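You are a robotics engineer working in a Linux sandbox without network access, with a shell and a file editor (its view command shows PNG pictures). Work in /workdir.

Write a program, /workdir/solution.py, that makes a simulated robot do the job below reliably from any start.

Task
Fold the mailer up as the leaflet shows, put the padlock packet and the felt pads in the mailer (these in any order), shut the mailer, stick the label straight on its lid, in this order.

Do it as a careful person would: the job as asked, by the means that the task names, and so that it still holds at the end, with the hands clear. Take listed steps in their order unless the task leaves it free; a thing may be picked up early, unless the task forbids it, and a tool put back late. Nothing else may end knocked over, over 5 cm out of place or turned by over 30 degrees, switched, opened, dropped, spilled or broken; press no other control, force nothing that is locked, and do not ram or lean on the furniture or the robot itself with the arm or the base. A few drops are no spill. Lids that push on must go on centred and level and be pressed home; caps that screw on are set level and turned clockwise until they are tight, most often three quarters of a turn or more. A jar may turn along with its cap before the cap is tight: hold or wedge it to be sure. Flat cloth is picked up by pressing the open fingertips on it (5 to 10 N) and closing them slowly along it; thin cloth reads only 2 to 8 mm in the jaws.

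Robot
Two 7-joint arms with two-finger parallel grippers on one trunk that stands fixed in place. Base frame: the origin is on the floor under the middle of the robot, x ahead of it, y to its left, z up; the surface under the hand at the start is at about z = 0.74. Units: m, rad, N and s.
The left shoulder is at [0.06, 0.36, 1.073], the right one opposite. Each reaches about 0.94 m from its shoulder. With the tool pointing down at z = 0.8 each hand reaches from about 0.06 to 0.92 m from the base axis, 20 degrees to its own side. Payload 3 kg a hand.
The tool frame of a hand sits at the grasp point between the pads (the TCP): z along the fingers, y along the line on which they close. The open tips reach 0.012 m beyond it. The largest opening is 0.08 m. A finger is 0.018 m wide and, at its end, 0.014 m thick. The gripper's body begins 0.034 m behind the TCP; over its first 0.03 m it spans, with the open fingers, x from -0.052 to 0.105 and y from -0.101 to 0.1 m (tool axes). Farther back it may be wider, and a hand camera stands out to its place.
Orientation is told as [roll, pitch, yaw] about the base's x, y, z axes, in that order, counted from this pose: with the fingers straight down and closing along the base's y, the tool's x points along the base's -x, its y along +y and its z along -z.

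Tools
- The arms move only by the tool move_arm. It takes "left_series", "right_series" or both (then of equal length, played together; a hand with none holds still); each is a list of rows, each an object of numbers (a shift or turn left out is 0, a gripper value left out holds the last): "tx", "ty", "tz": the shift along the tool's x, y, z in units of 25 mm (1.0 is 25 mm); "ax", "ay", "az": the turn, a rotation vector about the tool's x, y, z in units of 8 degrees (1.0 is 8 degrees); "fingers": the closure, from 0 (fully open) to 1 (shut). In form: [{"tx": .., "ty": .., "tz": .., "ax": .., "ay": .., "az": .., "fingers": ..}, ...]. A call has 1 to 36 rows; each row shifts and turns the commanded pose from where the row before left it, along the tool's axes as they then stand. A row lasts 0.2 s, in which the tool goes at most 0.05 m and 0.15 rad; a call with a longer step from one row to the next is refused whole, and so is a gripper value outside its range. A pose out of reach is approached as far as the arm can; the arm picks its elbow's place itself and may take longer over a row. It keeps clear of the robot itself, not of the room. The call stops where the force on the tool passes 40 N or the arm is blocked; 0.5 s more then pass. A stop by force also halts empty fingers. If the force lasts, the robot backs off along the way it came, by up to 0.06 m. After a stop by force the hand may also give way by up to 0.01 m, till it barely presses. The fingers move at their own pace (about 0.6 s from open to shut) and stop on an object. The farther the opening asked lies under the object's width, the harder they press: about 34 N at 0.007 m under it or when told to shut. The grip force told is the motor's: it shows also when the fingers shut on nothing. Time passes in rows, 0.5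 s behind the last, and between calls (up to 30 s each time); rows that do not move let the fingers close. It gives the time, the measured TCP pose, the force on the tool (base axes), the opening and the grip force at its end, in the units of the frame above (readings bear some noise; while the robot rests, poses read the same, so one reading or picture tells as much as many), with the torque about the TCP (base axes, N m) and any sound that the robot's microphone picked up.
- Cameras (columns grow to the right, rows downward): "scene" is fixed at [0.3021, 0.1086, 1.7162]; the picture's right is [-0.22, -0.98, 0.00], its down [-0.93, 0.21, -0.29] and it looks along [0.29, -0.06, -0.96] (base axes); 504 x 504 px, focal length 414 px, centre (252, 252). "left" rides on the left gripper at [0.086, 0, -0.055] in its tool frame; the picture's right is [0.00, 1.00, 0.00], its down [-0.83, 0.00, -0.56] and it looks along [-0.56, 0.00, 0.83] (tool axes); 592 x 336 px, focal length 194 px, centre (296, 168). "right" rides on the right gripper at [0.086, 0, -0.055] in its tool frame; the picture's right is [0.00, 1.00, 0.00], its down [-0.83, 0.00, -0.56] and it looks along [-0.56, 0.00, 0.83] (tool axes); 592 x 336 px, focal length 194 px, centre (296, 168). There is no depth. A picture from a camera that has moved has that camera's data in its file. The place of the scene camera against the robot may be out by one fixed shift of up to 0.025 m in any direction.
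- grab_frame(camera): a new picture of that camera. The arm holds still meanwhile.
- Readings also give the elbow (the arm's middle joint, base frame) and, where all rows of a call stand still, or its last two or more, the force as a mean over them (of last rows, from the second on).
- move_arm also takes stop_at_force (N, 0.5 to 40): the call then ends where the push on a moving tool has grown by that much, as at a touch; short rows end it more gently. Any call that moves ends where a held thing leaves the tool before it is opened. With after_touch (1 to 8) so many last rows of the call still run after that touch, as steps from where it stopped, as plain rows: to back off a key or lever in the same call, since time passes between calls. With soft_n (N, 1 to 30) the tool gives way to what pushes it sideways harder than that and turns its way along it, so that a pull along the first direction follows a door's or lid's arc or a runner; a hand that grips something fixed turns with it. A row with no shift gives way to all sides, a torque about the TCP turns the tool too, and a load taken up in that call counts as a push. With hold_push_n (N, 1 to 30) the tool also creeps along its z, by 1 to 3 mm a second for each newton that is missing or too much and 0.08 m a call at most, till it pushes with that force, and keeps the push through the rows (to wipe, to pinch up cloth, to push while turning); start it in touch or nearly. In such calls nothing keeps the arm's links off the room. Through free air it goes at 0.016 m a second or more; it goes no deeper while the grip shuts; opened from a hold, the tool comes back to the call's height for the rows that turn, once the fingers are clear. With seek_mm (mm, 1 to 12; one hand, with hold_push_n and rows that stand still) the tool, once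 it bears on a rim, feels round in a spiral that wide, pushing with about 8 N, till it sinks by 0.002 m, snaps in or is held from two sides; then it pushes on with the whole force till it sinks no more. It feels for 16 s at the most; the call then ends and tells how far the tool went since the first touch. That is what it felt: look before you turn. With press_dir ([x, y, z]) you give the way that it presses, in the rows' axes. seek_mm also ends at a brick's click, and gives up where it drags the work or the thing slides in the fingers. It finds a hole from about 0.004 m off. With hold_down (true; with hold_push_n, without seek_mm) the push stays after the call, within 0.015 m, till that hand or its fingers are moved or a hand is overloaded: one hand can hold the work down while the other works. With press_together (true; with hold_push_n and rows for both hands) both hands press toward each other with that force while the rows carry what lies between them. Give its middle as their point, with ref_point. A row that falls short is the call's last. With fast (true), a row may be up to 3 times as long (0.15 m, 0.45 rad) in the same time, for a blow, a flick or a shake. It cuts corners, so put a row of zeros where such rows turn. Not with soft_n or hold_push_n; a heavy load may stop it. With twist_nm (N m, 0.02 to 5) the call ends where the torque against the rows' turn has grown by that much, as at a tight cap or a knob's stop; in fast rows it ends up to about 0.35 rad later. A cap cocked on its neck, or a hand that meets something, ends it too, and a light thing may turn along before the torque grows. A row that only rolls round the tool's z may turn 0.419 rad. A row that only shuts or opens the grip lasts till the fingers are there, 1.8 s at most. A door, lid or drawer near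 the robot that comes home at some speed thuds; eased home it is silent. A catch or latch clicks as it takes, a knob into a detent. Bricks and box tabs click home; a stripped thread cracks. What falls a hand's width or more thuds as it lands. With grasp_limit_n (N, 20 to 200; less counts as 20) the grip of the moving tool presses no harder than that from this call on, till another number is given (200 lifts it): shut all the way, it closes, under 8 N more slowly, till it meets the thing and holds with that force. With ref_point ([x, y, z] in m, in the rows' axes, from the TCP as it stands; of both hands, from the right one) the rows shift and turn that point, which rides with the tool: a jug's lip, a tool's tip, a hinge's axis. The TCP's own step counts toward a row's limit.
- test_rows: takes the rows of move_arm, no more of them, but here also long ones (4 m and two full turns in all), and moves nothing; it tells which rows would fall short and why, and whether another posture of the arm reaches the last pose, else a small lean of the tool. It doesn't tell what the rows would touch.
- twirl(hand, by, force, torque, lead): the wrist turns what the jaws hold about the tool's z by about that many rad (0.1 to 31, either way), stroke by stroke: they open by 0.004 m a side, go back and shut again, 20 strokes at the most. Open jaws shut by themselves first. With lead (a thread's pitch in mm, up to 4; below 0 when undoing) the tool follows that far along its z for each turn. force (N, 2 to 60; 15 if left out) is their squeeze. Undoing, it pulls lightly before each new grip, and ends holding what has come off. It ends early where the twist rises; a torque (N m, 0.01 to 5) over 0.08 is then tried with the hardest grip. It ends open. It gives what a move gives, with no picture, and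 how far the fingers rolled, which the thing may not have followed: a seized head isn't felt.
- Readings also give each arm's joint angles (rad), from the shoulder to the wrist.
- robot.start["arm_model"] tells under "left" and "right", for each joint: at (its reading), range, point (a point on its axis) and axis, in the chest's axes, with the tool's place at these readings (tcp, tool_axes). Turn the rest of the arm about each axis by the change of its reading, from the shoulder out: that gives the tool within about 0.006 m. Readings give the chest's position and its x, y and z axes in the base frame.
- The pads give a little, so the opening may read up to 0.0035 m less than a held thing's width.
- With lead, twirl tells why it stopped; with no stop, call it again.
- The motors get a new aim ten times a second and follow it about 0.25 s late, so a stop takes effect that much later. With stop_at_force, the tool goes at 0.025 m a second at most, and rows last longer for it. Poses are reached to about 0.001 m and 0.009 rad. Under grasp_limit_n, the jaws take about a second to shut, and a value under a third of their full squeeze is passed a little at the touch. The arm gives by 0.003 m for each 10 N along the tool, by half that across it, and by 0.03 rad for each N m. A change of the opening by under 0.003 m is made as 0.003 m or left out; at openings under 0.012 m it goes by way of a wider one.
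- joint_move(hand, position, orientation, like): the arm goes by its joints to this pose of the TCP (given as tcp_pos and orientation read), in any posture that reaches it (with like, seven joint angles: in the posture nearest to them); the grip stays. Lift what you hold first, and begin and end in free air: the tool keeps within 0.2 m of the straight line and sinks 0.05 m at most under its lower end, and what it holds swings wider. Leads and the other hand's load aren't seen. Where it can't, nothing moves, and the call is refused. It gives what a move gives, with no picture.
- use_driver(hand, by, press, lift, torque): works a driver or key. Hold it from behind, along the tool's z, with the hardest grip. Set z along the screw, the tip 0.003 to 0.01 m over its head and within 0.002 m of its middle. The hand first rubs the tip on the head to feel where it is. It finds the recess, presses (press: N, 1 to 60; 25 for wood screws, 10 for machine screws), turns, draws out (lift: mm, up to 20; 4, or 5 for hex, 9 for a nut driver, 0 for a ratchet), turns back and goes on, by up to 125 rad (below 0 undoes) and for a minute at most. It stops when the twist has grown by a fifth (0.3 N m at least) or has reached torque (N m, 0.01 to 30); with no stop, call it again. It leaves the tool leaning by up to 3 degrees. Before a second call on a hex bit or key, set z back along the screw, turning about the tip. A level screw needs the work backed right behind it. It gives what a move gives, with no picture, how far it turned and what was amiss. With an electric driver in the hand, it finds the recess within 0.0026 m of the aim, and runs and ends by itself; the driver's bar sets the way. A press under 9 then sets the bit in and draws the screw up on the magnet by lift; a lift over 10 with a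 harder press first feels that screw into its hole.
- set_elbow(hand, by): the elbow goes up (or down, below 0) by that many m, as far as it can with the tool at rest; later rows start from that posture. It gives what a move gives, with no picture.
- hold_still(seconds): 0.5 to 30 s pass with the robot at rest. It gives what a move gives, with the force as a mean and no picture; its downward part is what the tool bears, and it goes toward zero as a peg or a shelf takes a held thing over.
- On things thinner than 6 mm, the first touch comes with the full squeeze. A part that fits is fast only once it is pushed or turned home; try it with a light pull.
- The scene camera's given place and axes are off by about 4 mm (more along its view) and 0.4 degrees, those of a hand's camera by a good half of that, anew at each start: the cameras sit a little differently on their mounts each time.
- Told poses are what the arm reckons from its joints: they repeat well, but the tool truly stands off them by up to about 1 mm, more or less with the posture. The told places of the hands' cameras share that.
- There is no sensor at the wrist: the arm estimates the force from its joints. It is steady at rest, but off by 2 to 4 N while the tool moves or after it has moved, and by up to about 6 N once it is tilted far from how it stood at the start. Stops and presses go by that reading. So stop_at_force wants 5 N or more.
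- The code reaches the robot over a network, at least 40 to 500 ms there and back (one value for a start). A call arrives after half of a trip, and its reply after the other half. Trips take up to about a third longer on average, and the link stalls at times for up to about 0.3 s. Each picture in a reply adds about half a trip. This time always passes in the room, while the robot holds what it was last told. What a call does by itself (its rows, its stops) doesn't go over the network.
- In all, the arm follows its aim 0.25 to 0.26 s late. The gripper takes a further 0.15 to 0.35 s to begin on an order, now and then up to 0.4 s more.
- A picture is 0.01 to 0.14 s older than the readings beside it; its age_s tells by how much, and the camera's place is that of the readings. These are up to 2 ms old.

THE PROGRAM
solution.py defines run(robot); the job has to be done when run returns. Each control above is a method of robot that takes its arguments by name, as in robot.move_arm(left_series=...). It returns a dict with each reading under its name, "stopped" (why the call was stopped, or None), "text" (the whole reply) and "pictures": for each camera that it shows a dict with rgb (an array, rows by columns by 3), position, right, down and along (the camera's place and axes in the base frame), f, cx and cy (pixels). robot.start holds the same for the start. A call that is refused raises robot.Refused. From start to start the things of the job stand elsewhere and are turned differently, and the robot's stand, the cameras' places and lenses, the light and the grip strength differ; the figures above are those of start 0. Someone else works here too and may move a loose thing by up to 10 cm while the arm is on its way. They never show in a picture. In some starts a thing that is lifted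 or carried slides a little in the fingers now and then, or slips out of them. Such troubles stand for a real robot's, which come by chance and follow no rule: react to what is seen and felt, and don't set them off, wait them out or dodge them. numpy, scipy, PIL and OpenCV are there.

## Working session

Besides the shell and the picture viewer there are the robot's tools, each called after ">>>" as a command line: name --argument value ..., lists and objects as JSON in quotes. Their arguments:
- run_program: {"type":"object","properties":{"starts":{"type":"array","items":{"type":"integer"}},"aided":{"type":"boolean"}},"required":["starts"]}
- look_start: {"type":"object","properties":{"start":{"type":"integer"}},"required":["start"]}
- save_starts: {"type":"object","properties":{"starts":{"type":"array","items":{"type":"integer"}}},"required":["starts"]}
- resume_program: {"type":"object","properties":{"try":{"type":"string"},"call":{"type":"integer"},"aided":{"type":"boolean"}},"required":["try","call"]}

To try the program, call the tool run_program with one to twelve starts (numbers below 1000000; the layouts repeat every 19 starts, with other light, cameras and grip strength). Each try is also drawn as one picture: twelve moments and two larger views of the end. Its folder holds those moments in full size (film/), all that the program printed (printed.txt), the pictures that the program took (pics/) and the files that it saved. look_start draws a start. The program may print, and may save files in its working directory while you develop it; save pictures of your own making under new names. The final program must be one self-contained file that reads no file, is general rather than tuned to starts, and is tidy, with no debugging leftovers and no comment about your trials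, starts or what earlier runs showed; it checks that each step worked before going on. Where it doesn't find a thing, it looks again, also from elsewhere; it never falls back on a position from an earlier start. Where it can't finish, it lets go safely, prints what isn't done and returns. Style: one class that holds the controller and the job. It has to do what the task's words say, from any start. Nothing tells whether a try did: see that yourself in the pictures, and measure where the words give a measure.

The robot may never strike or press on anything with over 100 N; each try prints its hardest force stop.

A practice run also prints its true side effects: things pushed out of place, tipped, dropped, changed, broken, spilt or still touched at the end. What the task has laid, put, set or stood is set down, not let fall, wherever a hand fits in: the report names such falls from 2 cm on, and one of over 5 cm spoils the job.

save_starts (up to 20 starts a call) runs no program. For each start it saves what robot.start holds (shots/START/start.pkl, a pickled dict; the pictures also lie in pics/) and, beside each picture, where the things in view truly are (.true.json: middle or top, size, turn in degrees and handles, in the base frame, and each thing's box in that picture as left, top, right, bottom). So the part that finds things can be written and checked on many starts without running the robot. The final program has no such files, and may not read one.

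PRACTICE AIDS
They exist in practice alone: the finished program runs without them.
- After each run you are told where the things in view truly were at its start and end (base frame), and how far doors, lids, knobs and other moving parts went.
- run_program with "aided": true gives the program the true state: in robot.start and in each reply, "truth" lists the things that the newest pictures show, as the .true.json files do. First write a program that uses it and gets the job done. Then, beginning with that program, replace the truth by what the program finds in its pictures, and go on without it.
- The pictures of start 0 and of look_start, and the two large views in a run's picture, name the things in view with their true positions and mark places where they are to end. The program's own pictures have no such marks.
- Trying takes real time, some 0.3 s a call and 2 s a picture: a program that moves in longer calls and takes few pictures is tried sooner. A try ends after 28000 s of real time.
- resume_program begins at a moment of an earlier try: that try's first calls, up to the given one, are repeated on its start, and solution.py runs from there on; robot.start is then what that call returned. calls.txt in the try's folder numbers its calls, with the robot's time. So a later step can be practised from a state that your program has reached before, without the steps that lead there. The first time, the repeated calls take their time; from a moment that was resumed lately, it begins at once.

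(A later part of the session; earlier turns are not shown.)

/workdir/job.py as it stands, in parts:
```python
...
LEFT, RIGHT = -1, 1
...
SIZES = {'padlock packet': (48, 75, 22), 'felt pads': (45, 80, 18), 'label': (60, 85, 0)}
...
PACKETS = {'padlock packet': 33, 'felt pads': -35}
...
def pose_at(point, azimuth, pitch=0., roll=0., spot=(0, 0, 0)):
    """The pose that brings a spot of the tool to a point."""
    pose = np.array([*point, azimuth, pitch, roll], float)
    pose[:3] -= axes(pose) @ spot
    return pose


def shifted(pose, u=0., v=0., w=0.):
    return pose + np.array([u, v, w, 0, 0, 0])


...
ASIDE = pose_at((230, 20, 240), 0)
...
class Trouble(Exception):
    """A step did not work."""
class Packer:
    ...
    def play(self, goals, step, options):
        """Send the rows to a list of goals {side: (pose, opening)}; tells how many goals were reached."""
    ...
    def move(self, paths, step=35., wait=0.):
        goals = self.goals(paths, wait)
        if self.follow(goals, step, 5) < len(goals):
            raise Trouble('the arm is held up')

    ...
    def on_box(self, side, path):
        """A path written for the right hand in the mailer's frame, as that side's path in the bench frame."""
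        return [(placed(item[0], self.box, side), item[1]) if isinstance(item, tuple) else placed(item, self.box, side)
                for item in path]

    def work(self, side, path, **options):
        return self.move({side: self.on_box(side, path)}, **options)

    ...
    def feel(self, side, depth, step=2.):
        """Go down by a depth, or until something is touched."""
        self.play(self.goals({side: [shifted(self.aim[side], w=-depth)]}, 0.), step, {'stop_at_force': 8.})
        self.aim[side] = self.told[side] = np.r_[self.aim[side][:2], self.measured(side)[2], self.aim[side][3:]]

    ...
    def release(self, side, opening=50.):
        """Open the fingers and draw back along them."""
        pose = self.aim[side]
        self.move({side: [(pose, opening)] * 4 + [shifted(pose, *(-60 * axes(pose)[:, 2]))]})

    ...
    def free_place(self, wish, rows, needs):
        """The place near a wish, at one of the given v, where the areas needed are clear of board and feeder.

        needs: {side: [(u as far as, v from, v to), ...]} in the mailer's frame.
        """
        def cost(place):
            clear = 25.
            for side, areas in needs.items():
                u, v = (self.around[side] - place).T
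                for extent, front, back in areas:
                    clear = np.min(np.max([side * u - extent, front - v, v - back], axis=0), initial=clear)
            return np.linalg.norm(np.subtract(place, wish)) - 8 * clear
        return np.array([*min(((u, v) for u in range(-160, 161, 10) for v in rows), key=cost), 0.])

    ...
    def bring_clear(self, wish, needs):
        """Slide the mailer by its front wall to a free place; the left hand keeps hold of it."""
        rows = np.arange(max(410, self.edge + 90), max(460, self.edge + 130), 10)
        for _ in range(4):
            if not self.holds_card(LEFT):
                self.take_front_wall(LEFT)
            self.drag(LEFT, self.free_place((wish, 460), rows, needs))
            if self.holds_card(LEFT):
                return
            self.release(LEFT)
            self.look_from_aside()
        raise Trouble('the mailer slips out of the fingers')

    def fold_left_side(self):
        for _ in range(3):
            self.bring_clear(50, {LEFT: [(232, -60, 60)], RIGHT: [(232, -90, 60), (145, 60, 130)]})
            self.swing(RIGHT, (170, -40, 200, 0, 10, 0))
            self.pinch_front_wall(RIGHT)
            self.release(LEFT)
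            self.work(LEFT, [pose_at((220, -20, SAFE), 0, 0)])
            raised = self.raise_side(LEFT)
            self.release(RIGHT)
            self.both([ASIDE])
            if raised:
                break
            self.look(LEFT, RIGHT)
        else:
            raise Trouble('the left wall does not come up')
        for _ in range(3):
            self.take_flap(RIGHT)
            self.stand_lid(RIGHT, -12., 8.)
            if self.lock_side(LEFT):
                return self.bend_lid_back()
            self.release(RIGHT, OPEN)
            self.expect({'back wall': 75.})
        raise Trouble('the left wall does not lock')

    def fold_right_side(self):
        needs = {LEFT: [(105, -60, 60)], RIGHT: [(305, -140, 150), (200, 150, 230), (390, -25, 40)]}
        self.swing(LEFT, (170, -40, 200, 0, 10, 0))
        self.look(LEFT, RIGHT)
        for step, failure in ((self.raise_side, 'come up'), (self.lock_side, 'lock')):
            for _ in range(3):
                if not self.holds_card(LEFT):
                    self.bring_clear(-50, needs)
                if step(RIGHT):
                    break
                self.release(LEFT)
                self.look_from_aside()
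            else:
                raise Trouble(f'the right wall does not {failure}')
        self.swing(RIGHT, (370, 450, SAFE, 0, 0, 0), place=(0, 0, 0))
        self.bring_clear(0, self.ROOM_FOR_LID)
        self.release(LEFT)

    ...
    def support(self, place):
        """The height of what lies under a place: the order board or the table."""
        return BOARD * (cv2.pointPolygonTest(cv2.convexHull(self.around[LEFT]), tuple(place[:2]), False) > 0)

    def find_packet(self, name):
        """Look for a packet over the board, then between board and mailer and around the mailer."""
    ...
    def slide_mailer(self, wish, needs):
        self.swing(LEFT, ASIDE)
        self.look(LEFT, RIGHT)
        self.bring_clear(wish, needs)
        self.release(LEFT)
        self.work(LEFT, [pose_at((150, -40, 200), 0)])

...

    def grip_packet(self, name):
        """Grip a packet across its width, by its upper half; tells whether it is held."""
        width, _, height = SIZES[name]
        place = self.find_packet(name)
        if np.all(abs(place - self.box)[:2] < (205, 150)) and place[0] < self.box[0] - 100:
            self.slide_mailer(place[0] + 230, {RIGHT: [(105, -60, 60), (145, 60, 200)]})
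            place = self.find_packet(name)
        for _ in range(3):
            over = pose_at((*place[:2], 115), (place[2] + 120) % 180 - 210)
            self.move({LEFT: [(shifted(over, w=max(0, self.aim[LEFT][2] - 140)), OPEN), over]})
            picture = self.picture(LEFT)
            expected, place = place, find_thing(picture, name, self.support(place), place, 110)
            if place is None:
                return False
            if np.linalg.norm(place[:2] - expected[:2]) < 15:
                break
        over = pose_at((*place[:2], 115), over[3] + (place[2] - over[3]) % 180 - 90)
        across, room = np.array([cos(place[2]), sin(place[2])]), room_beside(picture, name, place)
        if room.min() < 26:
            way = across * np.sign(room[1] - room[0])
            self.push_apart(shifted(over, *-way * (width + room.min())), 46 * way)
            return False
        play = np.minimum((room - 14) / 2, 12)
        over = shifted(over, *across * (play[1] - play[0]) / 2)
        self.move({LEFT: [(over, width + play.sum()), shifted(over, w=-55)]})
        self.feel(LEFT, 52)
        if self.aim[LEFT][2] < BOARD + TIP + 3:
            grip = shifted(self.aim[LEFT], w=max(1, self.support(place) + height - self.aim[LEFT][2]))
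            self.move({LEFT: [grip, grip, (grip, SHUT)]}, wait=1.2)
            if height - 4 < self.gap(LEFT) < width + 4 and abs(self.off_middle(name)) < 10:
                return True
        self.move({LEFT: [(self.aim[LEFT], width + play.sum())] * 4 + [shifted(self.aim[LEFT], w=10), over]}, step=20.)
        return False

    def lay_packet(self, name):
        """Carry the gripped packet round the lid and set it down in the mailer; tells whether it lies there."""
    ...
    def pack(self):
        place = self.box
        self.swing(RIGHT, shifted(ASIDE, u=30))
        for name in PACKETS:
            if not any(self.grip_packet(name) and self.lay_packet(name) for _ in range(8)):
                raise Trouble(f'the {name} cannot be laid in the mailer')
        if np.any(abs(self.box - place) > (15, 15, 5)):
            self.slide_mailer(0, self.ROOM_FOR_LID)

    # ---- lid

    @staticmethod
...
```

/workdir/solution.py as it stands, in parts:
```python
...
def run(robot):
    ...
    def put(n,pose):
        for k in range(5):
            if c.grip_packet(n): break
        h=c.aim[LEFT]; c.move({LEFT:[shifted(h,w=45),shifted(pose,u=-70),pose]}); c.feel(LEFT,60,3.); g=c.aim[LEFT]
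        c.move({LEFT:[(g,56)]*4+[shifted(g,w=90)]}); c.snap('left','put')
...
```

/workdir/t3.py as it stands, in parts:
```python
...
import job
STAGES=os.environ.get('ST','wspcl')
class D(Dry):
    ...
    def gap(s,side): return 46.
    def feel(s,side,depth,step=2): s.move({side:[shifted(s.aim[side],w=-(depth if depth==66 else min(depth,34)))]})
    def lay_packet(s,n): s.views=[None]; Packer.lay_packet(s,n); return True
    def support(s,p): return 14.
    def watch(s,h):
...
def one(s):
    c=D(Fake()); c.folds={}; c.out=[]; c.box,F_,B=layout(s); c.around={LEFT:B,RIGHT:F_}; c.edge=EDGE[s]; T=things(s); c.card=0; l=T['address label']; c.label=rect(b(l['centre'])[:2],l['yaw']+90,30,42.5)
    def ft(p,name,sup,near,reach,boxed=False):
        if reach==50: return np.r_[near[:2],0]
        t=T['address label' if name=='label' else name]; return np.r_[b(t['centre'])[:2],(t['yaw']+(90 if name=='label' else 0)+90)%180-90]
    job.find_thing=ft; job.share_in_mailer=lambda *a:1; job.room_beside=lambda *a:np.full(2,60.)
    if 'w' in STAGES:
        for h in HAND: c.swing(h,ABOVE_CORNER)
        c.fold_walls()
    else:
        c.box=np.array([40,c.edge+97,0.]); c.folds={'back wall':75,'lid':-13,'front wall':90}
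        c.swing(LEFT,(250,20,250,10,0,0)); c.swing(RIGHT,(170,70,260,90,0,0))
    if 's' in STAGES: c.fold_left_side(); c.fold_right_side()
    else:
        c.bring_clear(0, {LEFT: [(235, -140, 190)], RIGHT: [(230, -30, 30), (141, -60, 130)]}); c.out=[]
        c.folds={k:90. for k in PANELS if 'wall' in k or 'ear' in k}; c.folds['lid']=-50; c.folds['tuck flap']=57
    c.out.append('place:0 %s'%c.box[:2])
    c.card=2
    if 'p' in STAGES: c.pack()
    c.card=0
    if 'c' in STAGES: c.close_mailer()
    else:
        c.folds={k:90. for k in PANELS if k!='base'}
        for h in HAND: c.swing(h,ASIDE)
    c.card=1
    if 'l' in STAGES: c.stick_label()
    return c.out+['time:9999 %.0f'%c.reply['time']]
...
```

View /workdir/v/a.png

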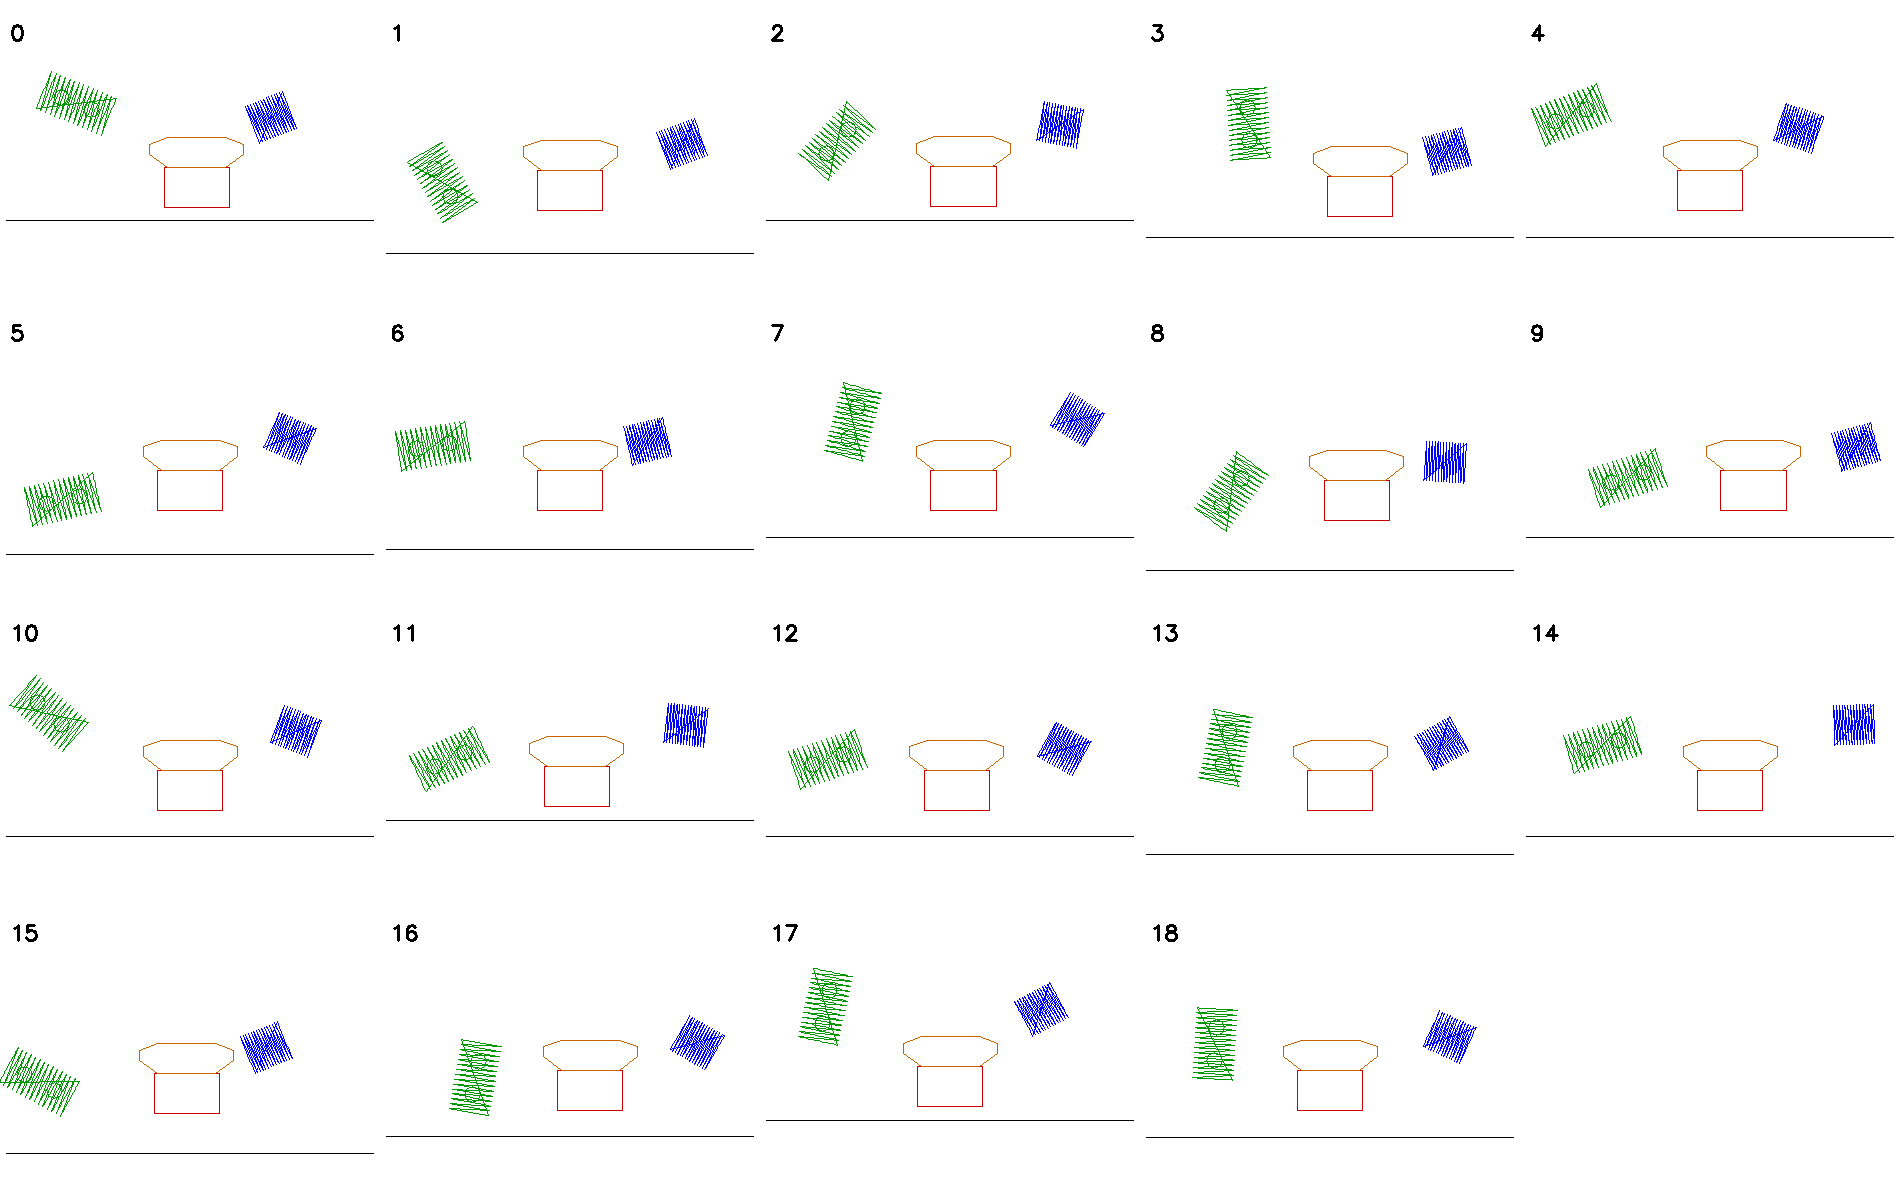

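```bash
cd /workdir && cp job.py job_old9.py && python3 - <<'EOF'
s=open('job.py').read()
def rep(a,b,n=1):
    global s
    assert s.count(a)==n,(a,s.count(a))
    s=s.replace(a,b)
rep("for u in range(-160, 161, 10) for v in rows","for u in range(-160, 251, 10) for v in rows")
rep('''        rows = np.arange(max(410, self.edge + 90), max(460, self.edge + 130), 10)
''','''        rows = np.arange(max(wish[1] - 50, self.edge + 90), max(wish[1], self.edge + 130), 10)
''')
rep("self.free_place((wish, 460), rows, needs)","self.free_place(wish, rows, needs)")
rep("self.bring_clear(50, {","self.bring_clear((50, 460), {")
rep("self.bring_clear(-50, needs)","self.bring_clear((-50, 460), needs)")
rep("self.bring_clear(0, self.ROOM_FOR_LID)","self.bring_clear((0, 460), self.ROOM_FOR_LID)")
rep("self.slide_mailer(0, self.ROOM_FOR_LID)","self.slide_mailer((0, 460), self.ROOM_FOR_LID)")
rep('''        self.release(LEFT)
        self.work(LEFT, [pose_at((150, -40, 200), 0)])
''','''        self.release(LEFT)
        self.move({LEFT: self.on_box(LEFT, [pose_at((150, -40, 200), 0)]), RIGHT: self.on_box(RIGHT, [shifted(ASIDE, u=30)])})
''')
rep('''    def grip_packet(self, name):
        """Grip a packet across its width, by its upper half; tells whether it is held."""
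        width, _, height = SIZES[name]
        place = self.find_packet(name)
        if np.all(abs(place - self.box)[:2] < (205, 150)) and place[0] < self.box[0] - 100:
            self.slide_mailer(place[0] + 230, {RIGHT: [(105, -60, 60), (145, 60, 200)]})
            place = self.find_packet(name)
''','''    def grip_packet(self, name, place):
        """Grip a packet across its width, by its upper half; tells whether it is held."""
        width, _, height = SIZES[name]
        if np.all(abs(place - self.box)[:2] < (205, 150)) and place[0] < self.box[0] - 100:
            self.slide_mailer((place[0] + 230, 400), {RIGHT: [(125, -60, 80)]})
            place = self.find_packet(name)
''')
rep('''        self.move({LEFT: [(over, width + play.sum()), shifted(over, w=-55)]})
        self.feel(LEFT, 52)
''','''        self.move({LEFT: [(over, width + play.sum()), shifted(over, w=-55 if place[0] < self.box[0] - 205 else -30)]})
        self.feel(LEFT, self.aim[LEFT][2] - 8, 2.2)
''')
rep('''        for name in PACKETS:
            if not any(self.grip_packet(name) and self.lay_packet(name) for _ in range(8)):
                raise Trouble(f'the {name} cannot be laid in the mailer')
        if np.any(abs(self.box - place) > (15, 15, 5)):''','''        for name in PACKETS:
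            for _ in range(8):
                found = self.find_packet(name)
                if np.all(abs(found - self.box)[:2] < (75, 40)) or self.grip_packet(name, found) and self.lay_packet(name):
                    break
            else:
                raise Trouble(f'the {name} cannot be laid in the mailer')
        if np.any(abs(self.box - place) > (15, 15, 5)):''')
open('job.py','w').write(s)
s=open('t3.py').read()
rep("c.bring_clear(0, {","c.bring_clear((0,460), {")
rep("    def feel(s,side,depth,step=2): s.move({side:[shifted(s.aim[side],w=-(depth if depth==66 else min(depth,34)))]})","    def feel(s,side,depth,step=2): s.move({side:[shifted(s.aim[side],w=-(depth if depth==66 else s.aim[side][2]-(12.5 if NEAR else 26)))]})")
rep("    def support(s,p): return 14.","    def support(s,p): return 0. if NEAR else 14.")
rep("STAGES=os","NEAR=int(os.environ.get('NEAR',0))\nSTAGES=os")
rep("        if reach==50: return np.r_[near[:2],0]\n","        if reach==50: return np.r_[near[:2],0]\n        if NEAR and name=='padlock packet': return c.home+(-124,-10,0)\n")
rep("    c.card=2\n","    c.card=2; c.home=c.box.copy()\n")
rep("    def support(s,p)","    def slide_mailer(s,*a): Packer.slide_mailer(s,*a); s.out.append('slid:1 %s'%(s.box-s.home)[:2])\n    def support(s,p)")
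open('t3.py','w').write(s)
EOF
export OMP_NUM_THREADS=1 OPENBLAS_NUM_THREADS=1; time NEAR=1 W=900 ST=p timeout 550 python3 t3.py
```

```text
place:0 19 0{[ 20. 458.]} 1{[  0. 450.]} 2{[ 40. 460.]} 3{[ 90. 430.]} 4{[  0. 450.]} 5{[  0. 450.]} 6{[  0. 450.]} 7{[ 40. 450.]} 8{[ 80. 420.]} 9{[130. 450.]} 10{[  0. 450.]} 11{[ 20. 460.]} 12{[ 20. 450.]} 13{[ 30. 450.]} 14{[ 60. 450.]} 15{[-10. 440.]} 16{[ 60. 450.]} 17{[  0. 460.]} 18{[  0. 450.]}
slid:1 38 0{[110. -10.]} 0{[0. 0.]} 1{[110. -60.]} 1{[0. 0.]} 2{[110. -10.]} 2{[0. 0.]} 3{[ 60. -31.]} 3{[0. 0.]} 4{[110. -52.]} 4{[0. 0.]} 5{[110. -60.]} 5{[0. 0.]} 6{[110. -57.]} 6{[0. 0.]} 7{[110. -53.]} 7{[0. 0.]} 8{[110. -50.]} 8{[0. 0.]} 9{[110. -52.]} 9{[0. 0.]} 10{[110. -50.]} 10{[0. 0.]} 11{[110. -10.]} 11{[0. 0.]} 12{[110. -49.]} 12{[0. 0.]} 13{[110. -60.]} 13{[0. 0.]} 14{[110. -50.]} 14{[0. 0.]} 15{[110. -50.]} 15{[0. 0.]} 16{[110. -48.]} 16{[0. 0.]} 17{[110. -10.]} 17{[0. 0.]} 18{[110. -52.]} 18{[0. 0.]}
drag:503 38 0{l:f+/FW 0 l:f-/FW 0 l:cam/lOW 0 l:cam/lWT 0 l:cam/FW 0 l:cam/lFE 0 l:cam/lIW 0} 0{l:f+/FW 0 l:f-/FW 0 l:f+/lWT 0 l:f+/lIW 0 l:f-/lWT 0 l:f-/lIW 0 l:f+/lFE 0 l:f+/lOW 0 l:f-/lFE 0 l:f-/lOW 0} 1{l:f+/FW 0 l:f-/FW 1} 1{l:f+/FW 1 l:f-/FW 0 l:f+/lWT 0 l:f+/lIW 0 l:f-/lWT 0 l:f-/lIW 0 l:f+/lFE 0 l:f+/lOW 0 l:f-/lFE 0 l:f-/lOW 0} 2{l:f+/FW 0 l:f-/FW 0 l:cam/lOW 0 l:cam/lWT 0 l:cam/FW 0 l:cam/lFE 0 l:cam/lIW 0} 2{l:f+/FW 0 l:f-/FW 0 l:f+/lWT 0 l:f+/lIW 0 l:f-/lWT 0 l:f-/lIW 0 l:f+/lFE 0 l:f+/lOW 0 l:f-/lFE 0 l:f-/lOW 0} 3{l:f+/FW 0 l:f-/FW 0} 3{l:f+/FW 0 l:f-/FW 0 l:f+/lWT 0 l:f+/lIW 0 l:f-/lWT 0 l:f-/lIW 0 l:f+/lFE 0 l:f+/lOW 0 l:f-/lFE 0 l:f-/lOW 0} 4{l:f+/FW 0 l:f-/FW 1} 4{l:f+/FW 1 l:f-/FW 0 l:f+/lWT 0 l:f+/lIW 0 l:f-/lWT 0 l:f-/lIW 0 l:f+/lFE 0 l:f+/lOW 0 l:f-/lFE 0 l:f-/lOW 0} 5{l:f+/FW 0 l:f-/FW 1} 5{l:f+/FW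 1 l:f-/FW 0 l:f+/lWT 0 l:f+/lIW 0 l:f-/lWT 0 l:f-/lIW 0 l:f+/lFE 0 l:f+/lOW 0 l
pinch_front_:734 38 0{l:f+/FW 0 l:f-/FW 0} 0{l:f+/FW 0 l:f-/FW 0} 1{l:f+/FW 0 l:f-/FW 0} 1{l:f+/FW 0 l:f-/FW 0} 2{l:f+/FW 0 l:f-/FW 0} 2{l:f+/FW 0 l:f-/FW 0} 3{l:f+/FW 0 l:f-/FW 0} 3{l:f+/FW 0 l:f-/FW 0} 4{l:f+/FW 0 l:f-/FW 0} 4{l:f+/FW 0 l:f-/FW 0} 5{l:f+/FW 0 l:f-/FW 0} 5{l:f+/FW 0 l:f-/FW 0} 6{l:f+/FW 0 l:f-/FW 0} 6{l:f+/FW 0 l:f-/FW 0} 7{l:f+/FW 0 l:f-/FW 0} 7{l:f+/FW 0 l:f-/FW 0} 8{l:f+/FW 0 l:f-/FW 0} 8{l:f+/FW 0 l:f-/FW 0} 9{l:f+/FW 0 l:f-/FW 0} 9{l:f+/FW 0 l:f-/FW 0} 10{l:f+/FW 0 l:f-/FW 0} 10{l:f+/FW 0 l:f-/FW 0} 11{l:f+/FW 0 l:f-/FW 0} 11{l:f+/FW 0 l:f-/FW 0} 12{l:f+/FW 0 l:f-/FW 0} 12{l:f+/FW 0 l:f-/FW 0} 13{l:f+/FW 0 l:f-/FW 0} 13{l:f+/FW 0 l:f-/FW 0} 14{l:f+/FW 0 l:f-/FW 0} 14{l:f+/FW 0 l:f-/FW 0} 15{l:f+/FW 0 l:f-/FW 0} 15{l:f+/FW 0 l:f-/FW 0} 16{l:f+/FW 0 l:f-/FW 0} 16{l:f+/FW 0 l:f-/FW 0} 17{l:f+/FW 0 l:f-/FW 0} 17{l:f+/FW 0 l:f-/FW 0} 18{l:f+/FW 0 l:f-/FW 0} 18{l:f+/FW 0 l:f-/FW 0}
grip_packet:985 38 0{l:f+/table 0 l:f-/table 0} 0{l:f+/table 0 l:f-/table 0} 1{l:f+/table 0 l:f-/table 0} 1{l:f+/table 0 l:f-/table 0} 2{l:f+/table 0 l:f-/table 0} 2{l:f+/table 0 l:f-/table 0} 3{l:body/lBE 0 l:body/lOW 0 l:body/lWT 0 l:body/lIW 1 l:f+/table 0 l:f-/table 0} 3{l:f+/table 0 l:f-/table 0} 4{l:f+/table 0 l:f-/table 0} 4{l:f+/table 0 l:f-/table 0} 5{l:f+/table 0 l:f-/table 0} 5{l:f+/table 0 l:f-/table 0} 6{l:f+/table 0 l:f-/table 0} 6{l:f+/table 0 l:f-/table 0} 7{l:f+/table 0 l:f-/table 0} 7{l:f+/table 0 l:f-/table 0} 8{l:f+/table 0 l:f-/table 0} 8{l:f+/table 0 l:f-/table 0} 9{l:f+/table 0 l:f-/table 0} 9{l:f+/table 0 l:f-/table 0} 10{l:f+/table 0 l:f-/table 0} 10{l:f+/table 0 l:f-/table 0} 11{l:f+/table 0 l:f-/table 0} 11{l:f+/table 0 l:f-/table 0} 12{l:f+/table 0 l:f-/table 0} 12{l:f+/table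 0 l:f-/table 0} 13{l:f+/table 0 l:f-/table 0} 13{l:f+/table 0 l:f-/table 0} 14{l:f+/table 0 l:f-/table 0
grip_packet:988 1 3{l:body/lBE 0 l:body/lOW 0 l:body/lWT 1 l:body/lIW 1}
lay_packet:1005 1 3{l:body/lOW 0 l:body/lWT 0 l:body/lIW 1}
time:9999 19 0{120} 1{124} 2{119} 3{120} 4{122} 5{121} 6{120} 7{123} 8{123} 9{121} 10{124} 11{118} 12{118} 13{124} 14{118} 15{123} 16{122} 17{123} 18{124}
real	1m40.540s
user	2m58.538s
sys	0m11.386s
```

```bash
cd /workdir && sed -i 's/{RIGHT: \[(125, -60, 80)\]}/{RIGHT: [(125, -60, 70)]}/' job.py && sed -i 's/if c.grip_packet(n): break/if c.grip_packet(n,c.find_packet(n)): break/' solution.py && cat solution.py | head -8
```

```text
import sys; sys.path.insert(0,'/workdir')
from dev import *
def run(robot):
    c=Dev(robot,resume=('053_start25',176)); c.things=('padlock packet','felt pads'); c.around={k:np.float32(v) for k,v in c.around.items()}
    def put(n,pose):
        for k in range(5):
            if c.grip_packet(n,c.find_packet(n)): break
        h=c.aim[LEFT]; c.move({LEFT:[shifted(h,w=45),shifted(pose,u=-70),pose]}); c.feel(LEFT,60,3.); g=c.aim[LEFT]
```

>>> resume_program --try "053_start25" --call 176 --aided true

```text
start 25: the program ran to its end; ended at 836 s after 177 calls; force stops 0; side effects: none; picture: runs/055_start25/film.png
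truly, at the start (base frame, m): mailer middle [0.384, 0.053, 0.741], turned -71.0 degrees; padlock packet middle [0.574, 0.46, 0.765], turned -167.0 degrees; mailer inside top [0.388, 0.055, 0.743], turned -71.0 degrees; felt pads middle [0.589, 0.361, 0.763], turned -176.0 degrees; address label middle [0.557, -0.241, 0.815], turned -77.0 degrees; order board middle [0.581, 0.41, 0.747], turned -171.0 degrees; mailer right outer wall middle [0.426, -0.07, 0.741], turned to -0.0 degrees (shut 90.0, open 0.0); mailer right wall top middle [0.437, -0.103, 0.741], turned to 0.0 degrees (shut 90.0, open 0.0); mailer right front ear middle [0.338, -0.09, 0.741], turned to -0.0 degrees (shut 90.0, open 0.0); mailer right inner wall middle [0.448, -0.135, 0.741], turned to 0.0 degrees (shut 90.0, open 0.0); mailer left inner wall middle [0.32, 0.242, 0.741], turned to 0.0 degrees (shut 90.0, open 0.0); mailer left back ear middle [0.43, 0.197, 0.741], turned to 0.0 degrees (shut 90.0, open 0.0); mailer right back ear middle [0.507, -0.033, 0.741], turned to 0.0 degrees (shut 90.0, open 0.0); mailer left lid wing middle [0.519, 0.216, 0.741], turned to 0.0 degrees (shut 90.0, open 0.0); mailer left wall top middle [0.331, 0.209, 0.741], turned to 0.0 degrees (shut 90.0, open 0.0); mailer front wall middle [0.298, 0.024, 0.741], turned to 0.0 degrees (shut 90.0, open 0.0)
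truly, at the end (base frame, m): address label middle [0.438, -0.022, 0.804], turned -91.0 degrees; mailer lid middle [0.437, 0.001, 0.802], turned to 91.5 degrees (shut 90.0, open 0.0); mailer right wall top middle [0.435, -0.094, 0.804], turned to 93.0 degrees (shut 90.0, open 0.0); mailer back wall middle [0.495, 0.0, 0.773], turned to 90.8 degrees (shut 90.0, open 0.0); mailer right lid wing middle [0.436, -0.086, 0.779], turned to 89.0 degrees (shut 90.0, open 0.0); mailer right inner wall middle [0.435, -0.09, 0.773], turned to 86.4 degrees (shut 90.0, open 0.0); mailer left wall top middle [0.438, 0.096, 0.804], turned to 91.7 degrees (shut 90.0, open 0.0); mailer right outer wall middle [0.435, -0.097, 0.773], turned to 89.6 degrees (shut 90.0, open 0.0); mailer tuck flap middle [0.38, 0.002, 0.772], turned to 88.1 degrees (shut 90.0, open 0.0); mailer front wall middle [0.377, 0.002, 0.773], turned to 89.4 degrees (shut 90.0, open 0.0); mailer right front ear middle [0.402, -0.093, 0.772], turned to 89.5 degrees (shut 90.0, open 0.0); mailer left lid wing middle [0.438, 0.089, 0.779], turned to 89.0 degrees (shut 90.0, open 0.0); mailer left inner wall middle [0.438, 0.093, 0.773], turned to 87.7 degrees (shut 90.0, open 0.0); mailer left outer wall middle [0.438, 0.1, 0.773], turned to 89.6 degrees (shut 90.0, open 0.0); mailer left front ear middle [0.405, 0.097, 0.772], turned to 89.5 degrees (shut 90.0, open 0.0); label feeder middle [0.597, -0.232, 0.777], turned -77.0 degrees
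truly, parts that move: mailer right outer wall turns from 90 (shut) to 0 (open) degrees: -0 at the start, -0 to 89.6 on the way, 89.6 at the end; mailer right wall top turns from 90 (shut) to 0 (open) degrees: 0 at the start, 0 to 93.2 on the way, 93 at the end; mailer right front ear turns from 90 (shut) to 0 (open) degrees: -0 at the start, -0 to 89.5 on the way, 89.5 at the end; mailer right inner wall turns from 90 (shut) to 0 (open) degrees: 0 at the start, 0 to 86.4 on the way, 86.4 at the end; mailer left inner wall turns from 90 (shut) to 0 (open) degrees: 0 at the start, 0 to 87.7 on the way, 87.7 at the end; mailer left back ear turns from 90 (shut) to 0 (open) degrees: 0 at the start, 0 to 0 on the way, 0 at the end; mailer right back ear turns from 90 (shut) to 0 (open) degrees: 0 at the start, 0 to 0 on the way, 0 at the end; mailer left lid wing turns from 90 (shut) to 0 (open) degrees: 0 at the start, 0 to 154.1 on the way, 89 at the end
```

```bash
cd /workdir && ./lg 055_start25 "placed" 200 200 | grep -E "==|EXC|STOP|DONE|thud" | cut -c1-200
```

```text
== placed #206
== pinch_front_wall -> True rIW=86 LID=-49 ~TF=56 pad[-145 -24 11|-169 t0] fel[-374 22 9|121 t0] box[-2 -1 1|-0] t0 #217
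== slide_mailer ~rIW=86 LID=-49 TF=56 pad[-211 37 11|-170 t0] fel[-439 85 9|120 t0] box[-1 0 1|0] t0 #220
229 575.7 grip_packet:985 L[-211 37 13] g72.0 {body/lWG 0, f+/table 0, f-/table 0} STOP row 24 (left hand): the force on the tool changed by as much as was a
== grip_packet -> True rIW=86 LID=-49 ~TF=56 pad[-212 37 11|-169 t0] fel[-439 85 9|120 t0] box[-1 0 1|0] t0 #231
== lay_packet -> True rIW=86 LID=-49 TF=56 pad[34 0 14|179 t0] fel[-438 84 9|120 t0] box[0 0 1|0] t0 #239
246 611.2 grip_packet:985 L[-438 85 12] g68.6 {f+/table 0, f-/table 0} STOP row 24 (left hand): the force on the tool changed by as much as was a
== grip_packet -> True rIW=86 LID=-49 TF=56 pad[34 0 14|179 t0] fel[-438 84 9|119 t0] box[0 0 1|0] t0 #248
== lay_packet -> True rIW=86 LID=-49 TF=56 pad[34 -0 14|179 t0] fel[-33 1 12|179 t0] box[0 -0 1|0] t0 #256
== pinch_front_wall -> True rIW=86 LID=-49 ~TF=56 pad[33 -0 14|178 t0] fel[-35 1 12|179 t0] box[-2 1 1|0] t0 #264
== slide_mailer ~rIW=86 LID=-49 TF=56 pad[33 -2 14|178 t0] fel[-34 -1 12|179 t0] box[-2 -2 1|-1] t0 #267
== pack ~rIW=86 LID=-49 TF=56 pad[33 -2 14|178 t0] fel[-34 -1 12|179 t0] box[-2 -2 1|-1] t0 #267
== take_flap rIW=86 LID=-55 TF=100 box[-3 2 1|-0] t0 #274
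== stand_lid rIW=86 LID=-43 TF=56 box[-3 -18 2|-0] t0 #275
== stand_lid rIW=86 rWG=82 LID=-53 TF=66 box[-4 -11 1|-0] t0 #279
== fold_wing rIW=86 rWG=82 LID=-53 TF=58 box[-4 -11 1|-0] t0 #281
== take_flap rIW=86 rWG=82 LID=-53 TF=58 box[-2 -0 1|-0] t0 #288
== stand_lid rIW=86 rWG=82 LID=-32 TF=43 box[-1 -5 2|-0] t0 #289
== stand_lid rIW=86 lWG=87 rWG=82 LID=-43 TF=55 box[-1 -0 2|-0] t0 #293
== fold_wing rIW=86 lWG=87 rWG=82 LID=-44 TF=56 box[-1 -1 1|-0] t0 #295
== fold_wings rIW=86 lWG=87 rWG=82 LID=-44 TF=56 box[-2 0 1|0] t0 #297
== shut_lid rIW=86 lWG=89 rWG=89 LID=91 TF=88 box[-1 0 1|0] t0 #312
== close_mailer rIW=86 lWG=89 rWG=89 LID=91 ~TF=88 box[-3 0 1|0] t0 #316
== pick_label -> True rIW=86 lWG=89 rWG=89 LID=91 ~TF=88 add[228 163 142|15 t54] box[-3 0 1|0] t0 #326
== lay_label rIW=86 lWG=89 rWG=89 LID=91 TF=88 add[20 1 64|-0 t2] box[-3 -1 1|-0] t0 #335
== label_on_lid -> [22.   2.9  1. ] rIW=86 lWG=89 rWG=89 LID=91 TF=88 add[23 2 64|0 t2] box[-0 1 1|0] t0 #340
== smooth_label rIW=86 lWG=89 rWG=89 LID=92 TF=88 add[23 3 64|0 t2] box[-0 1 1|0] t0 #349
== label_on_lid -> [21.9  2.9  1.1] rIW=86 lWG=89 rWG=89 LID=92 TF=88 add[22 3 64|0 t2] box[-1 1 1|0] t0 #352
DONE
```

View /workdir/runs/055_start25/film.png

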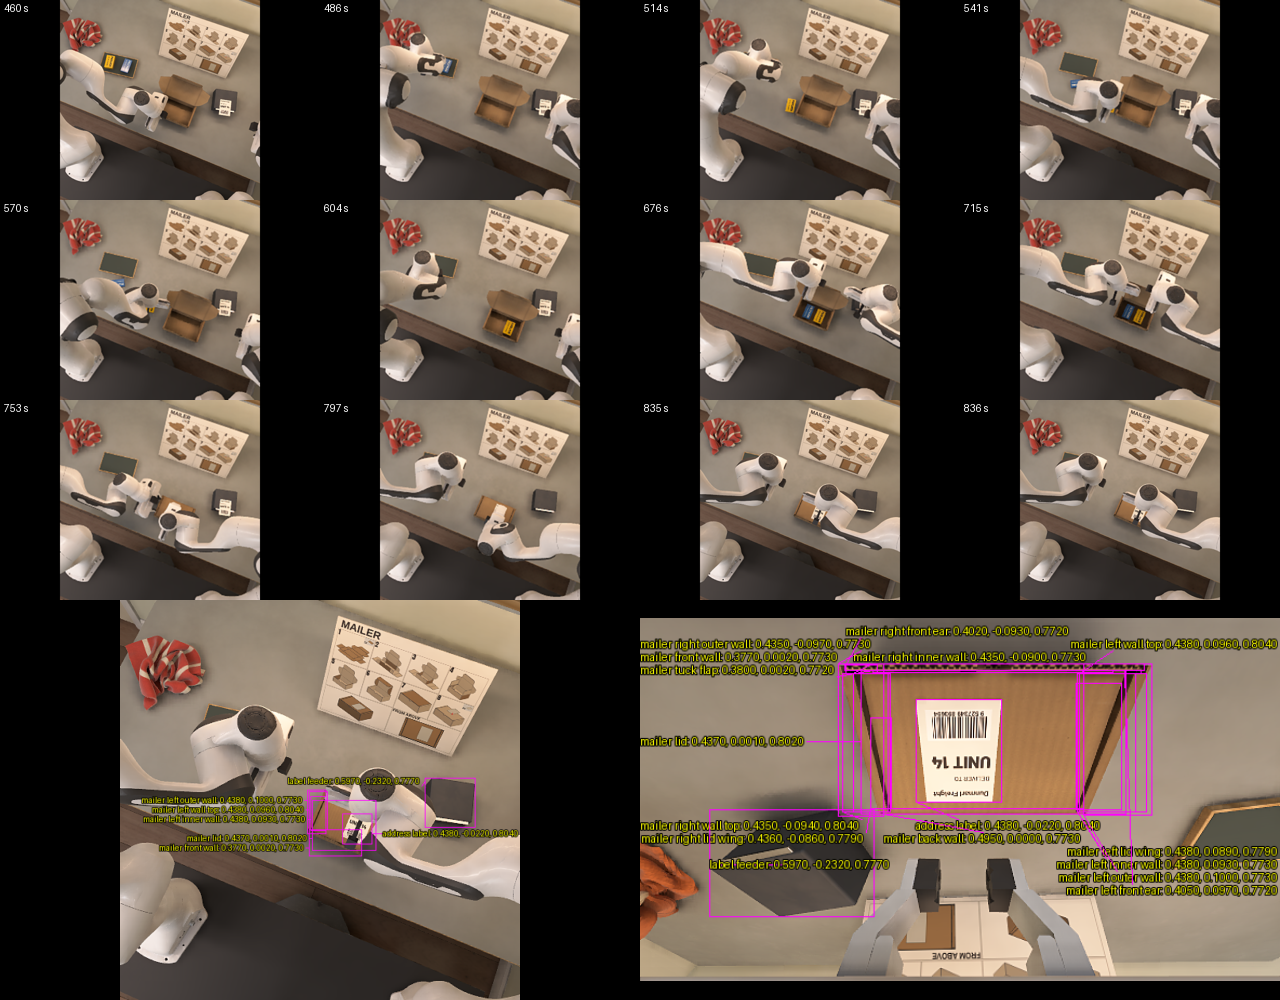

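```bash
cd /workdir && cp solution.py test_near.py && cp job.py solution.py
```

```text
(no output)
```

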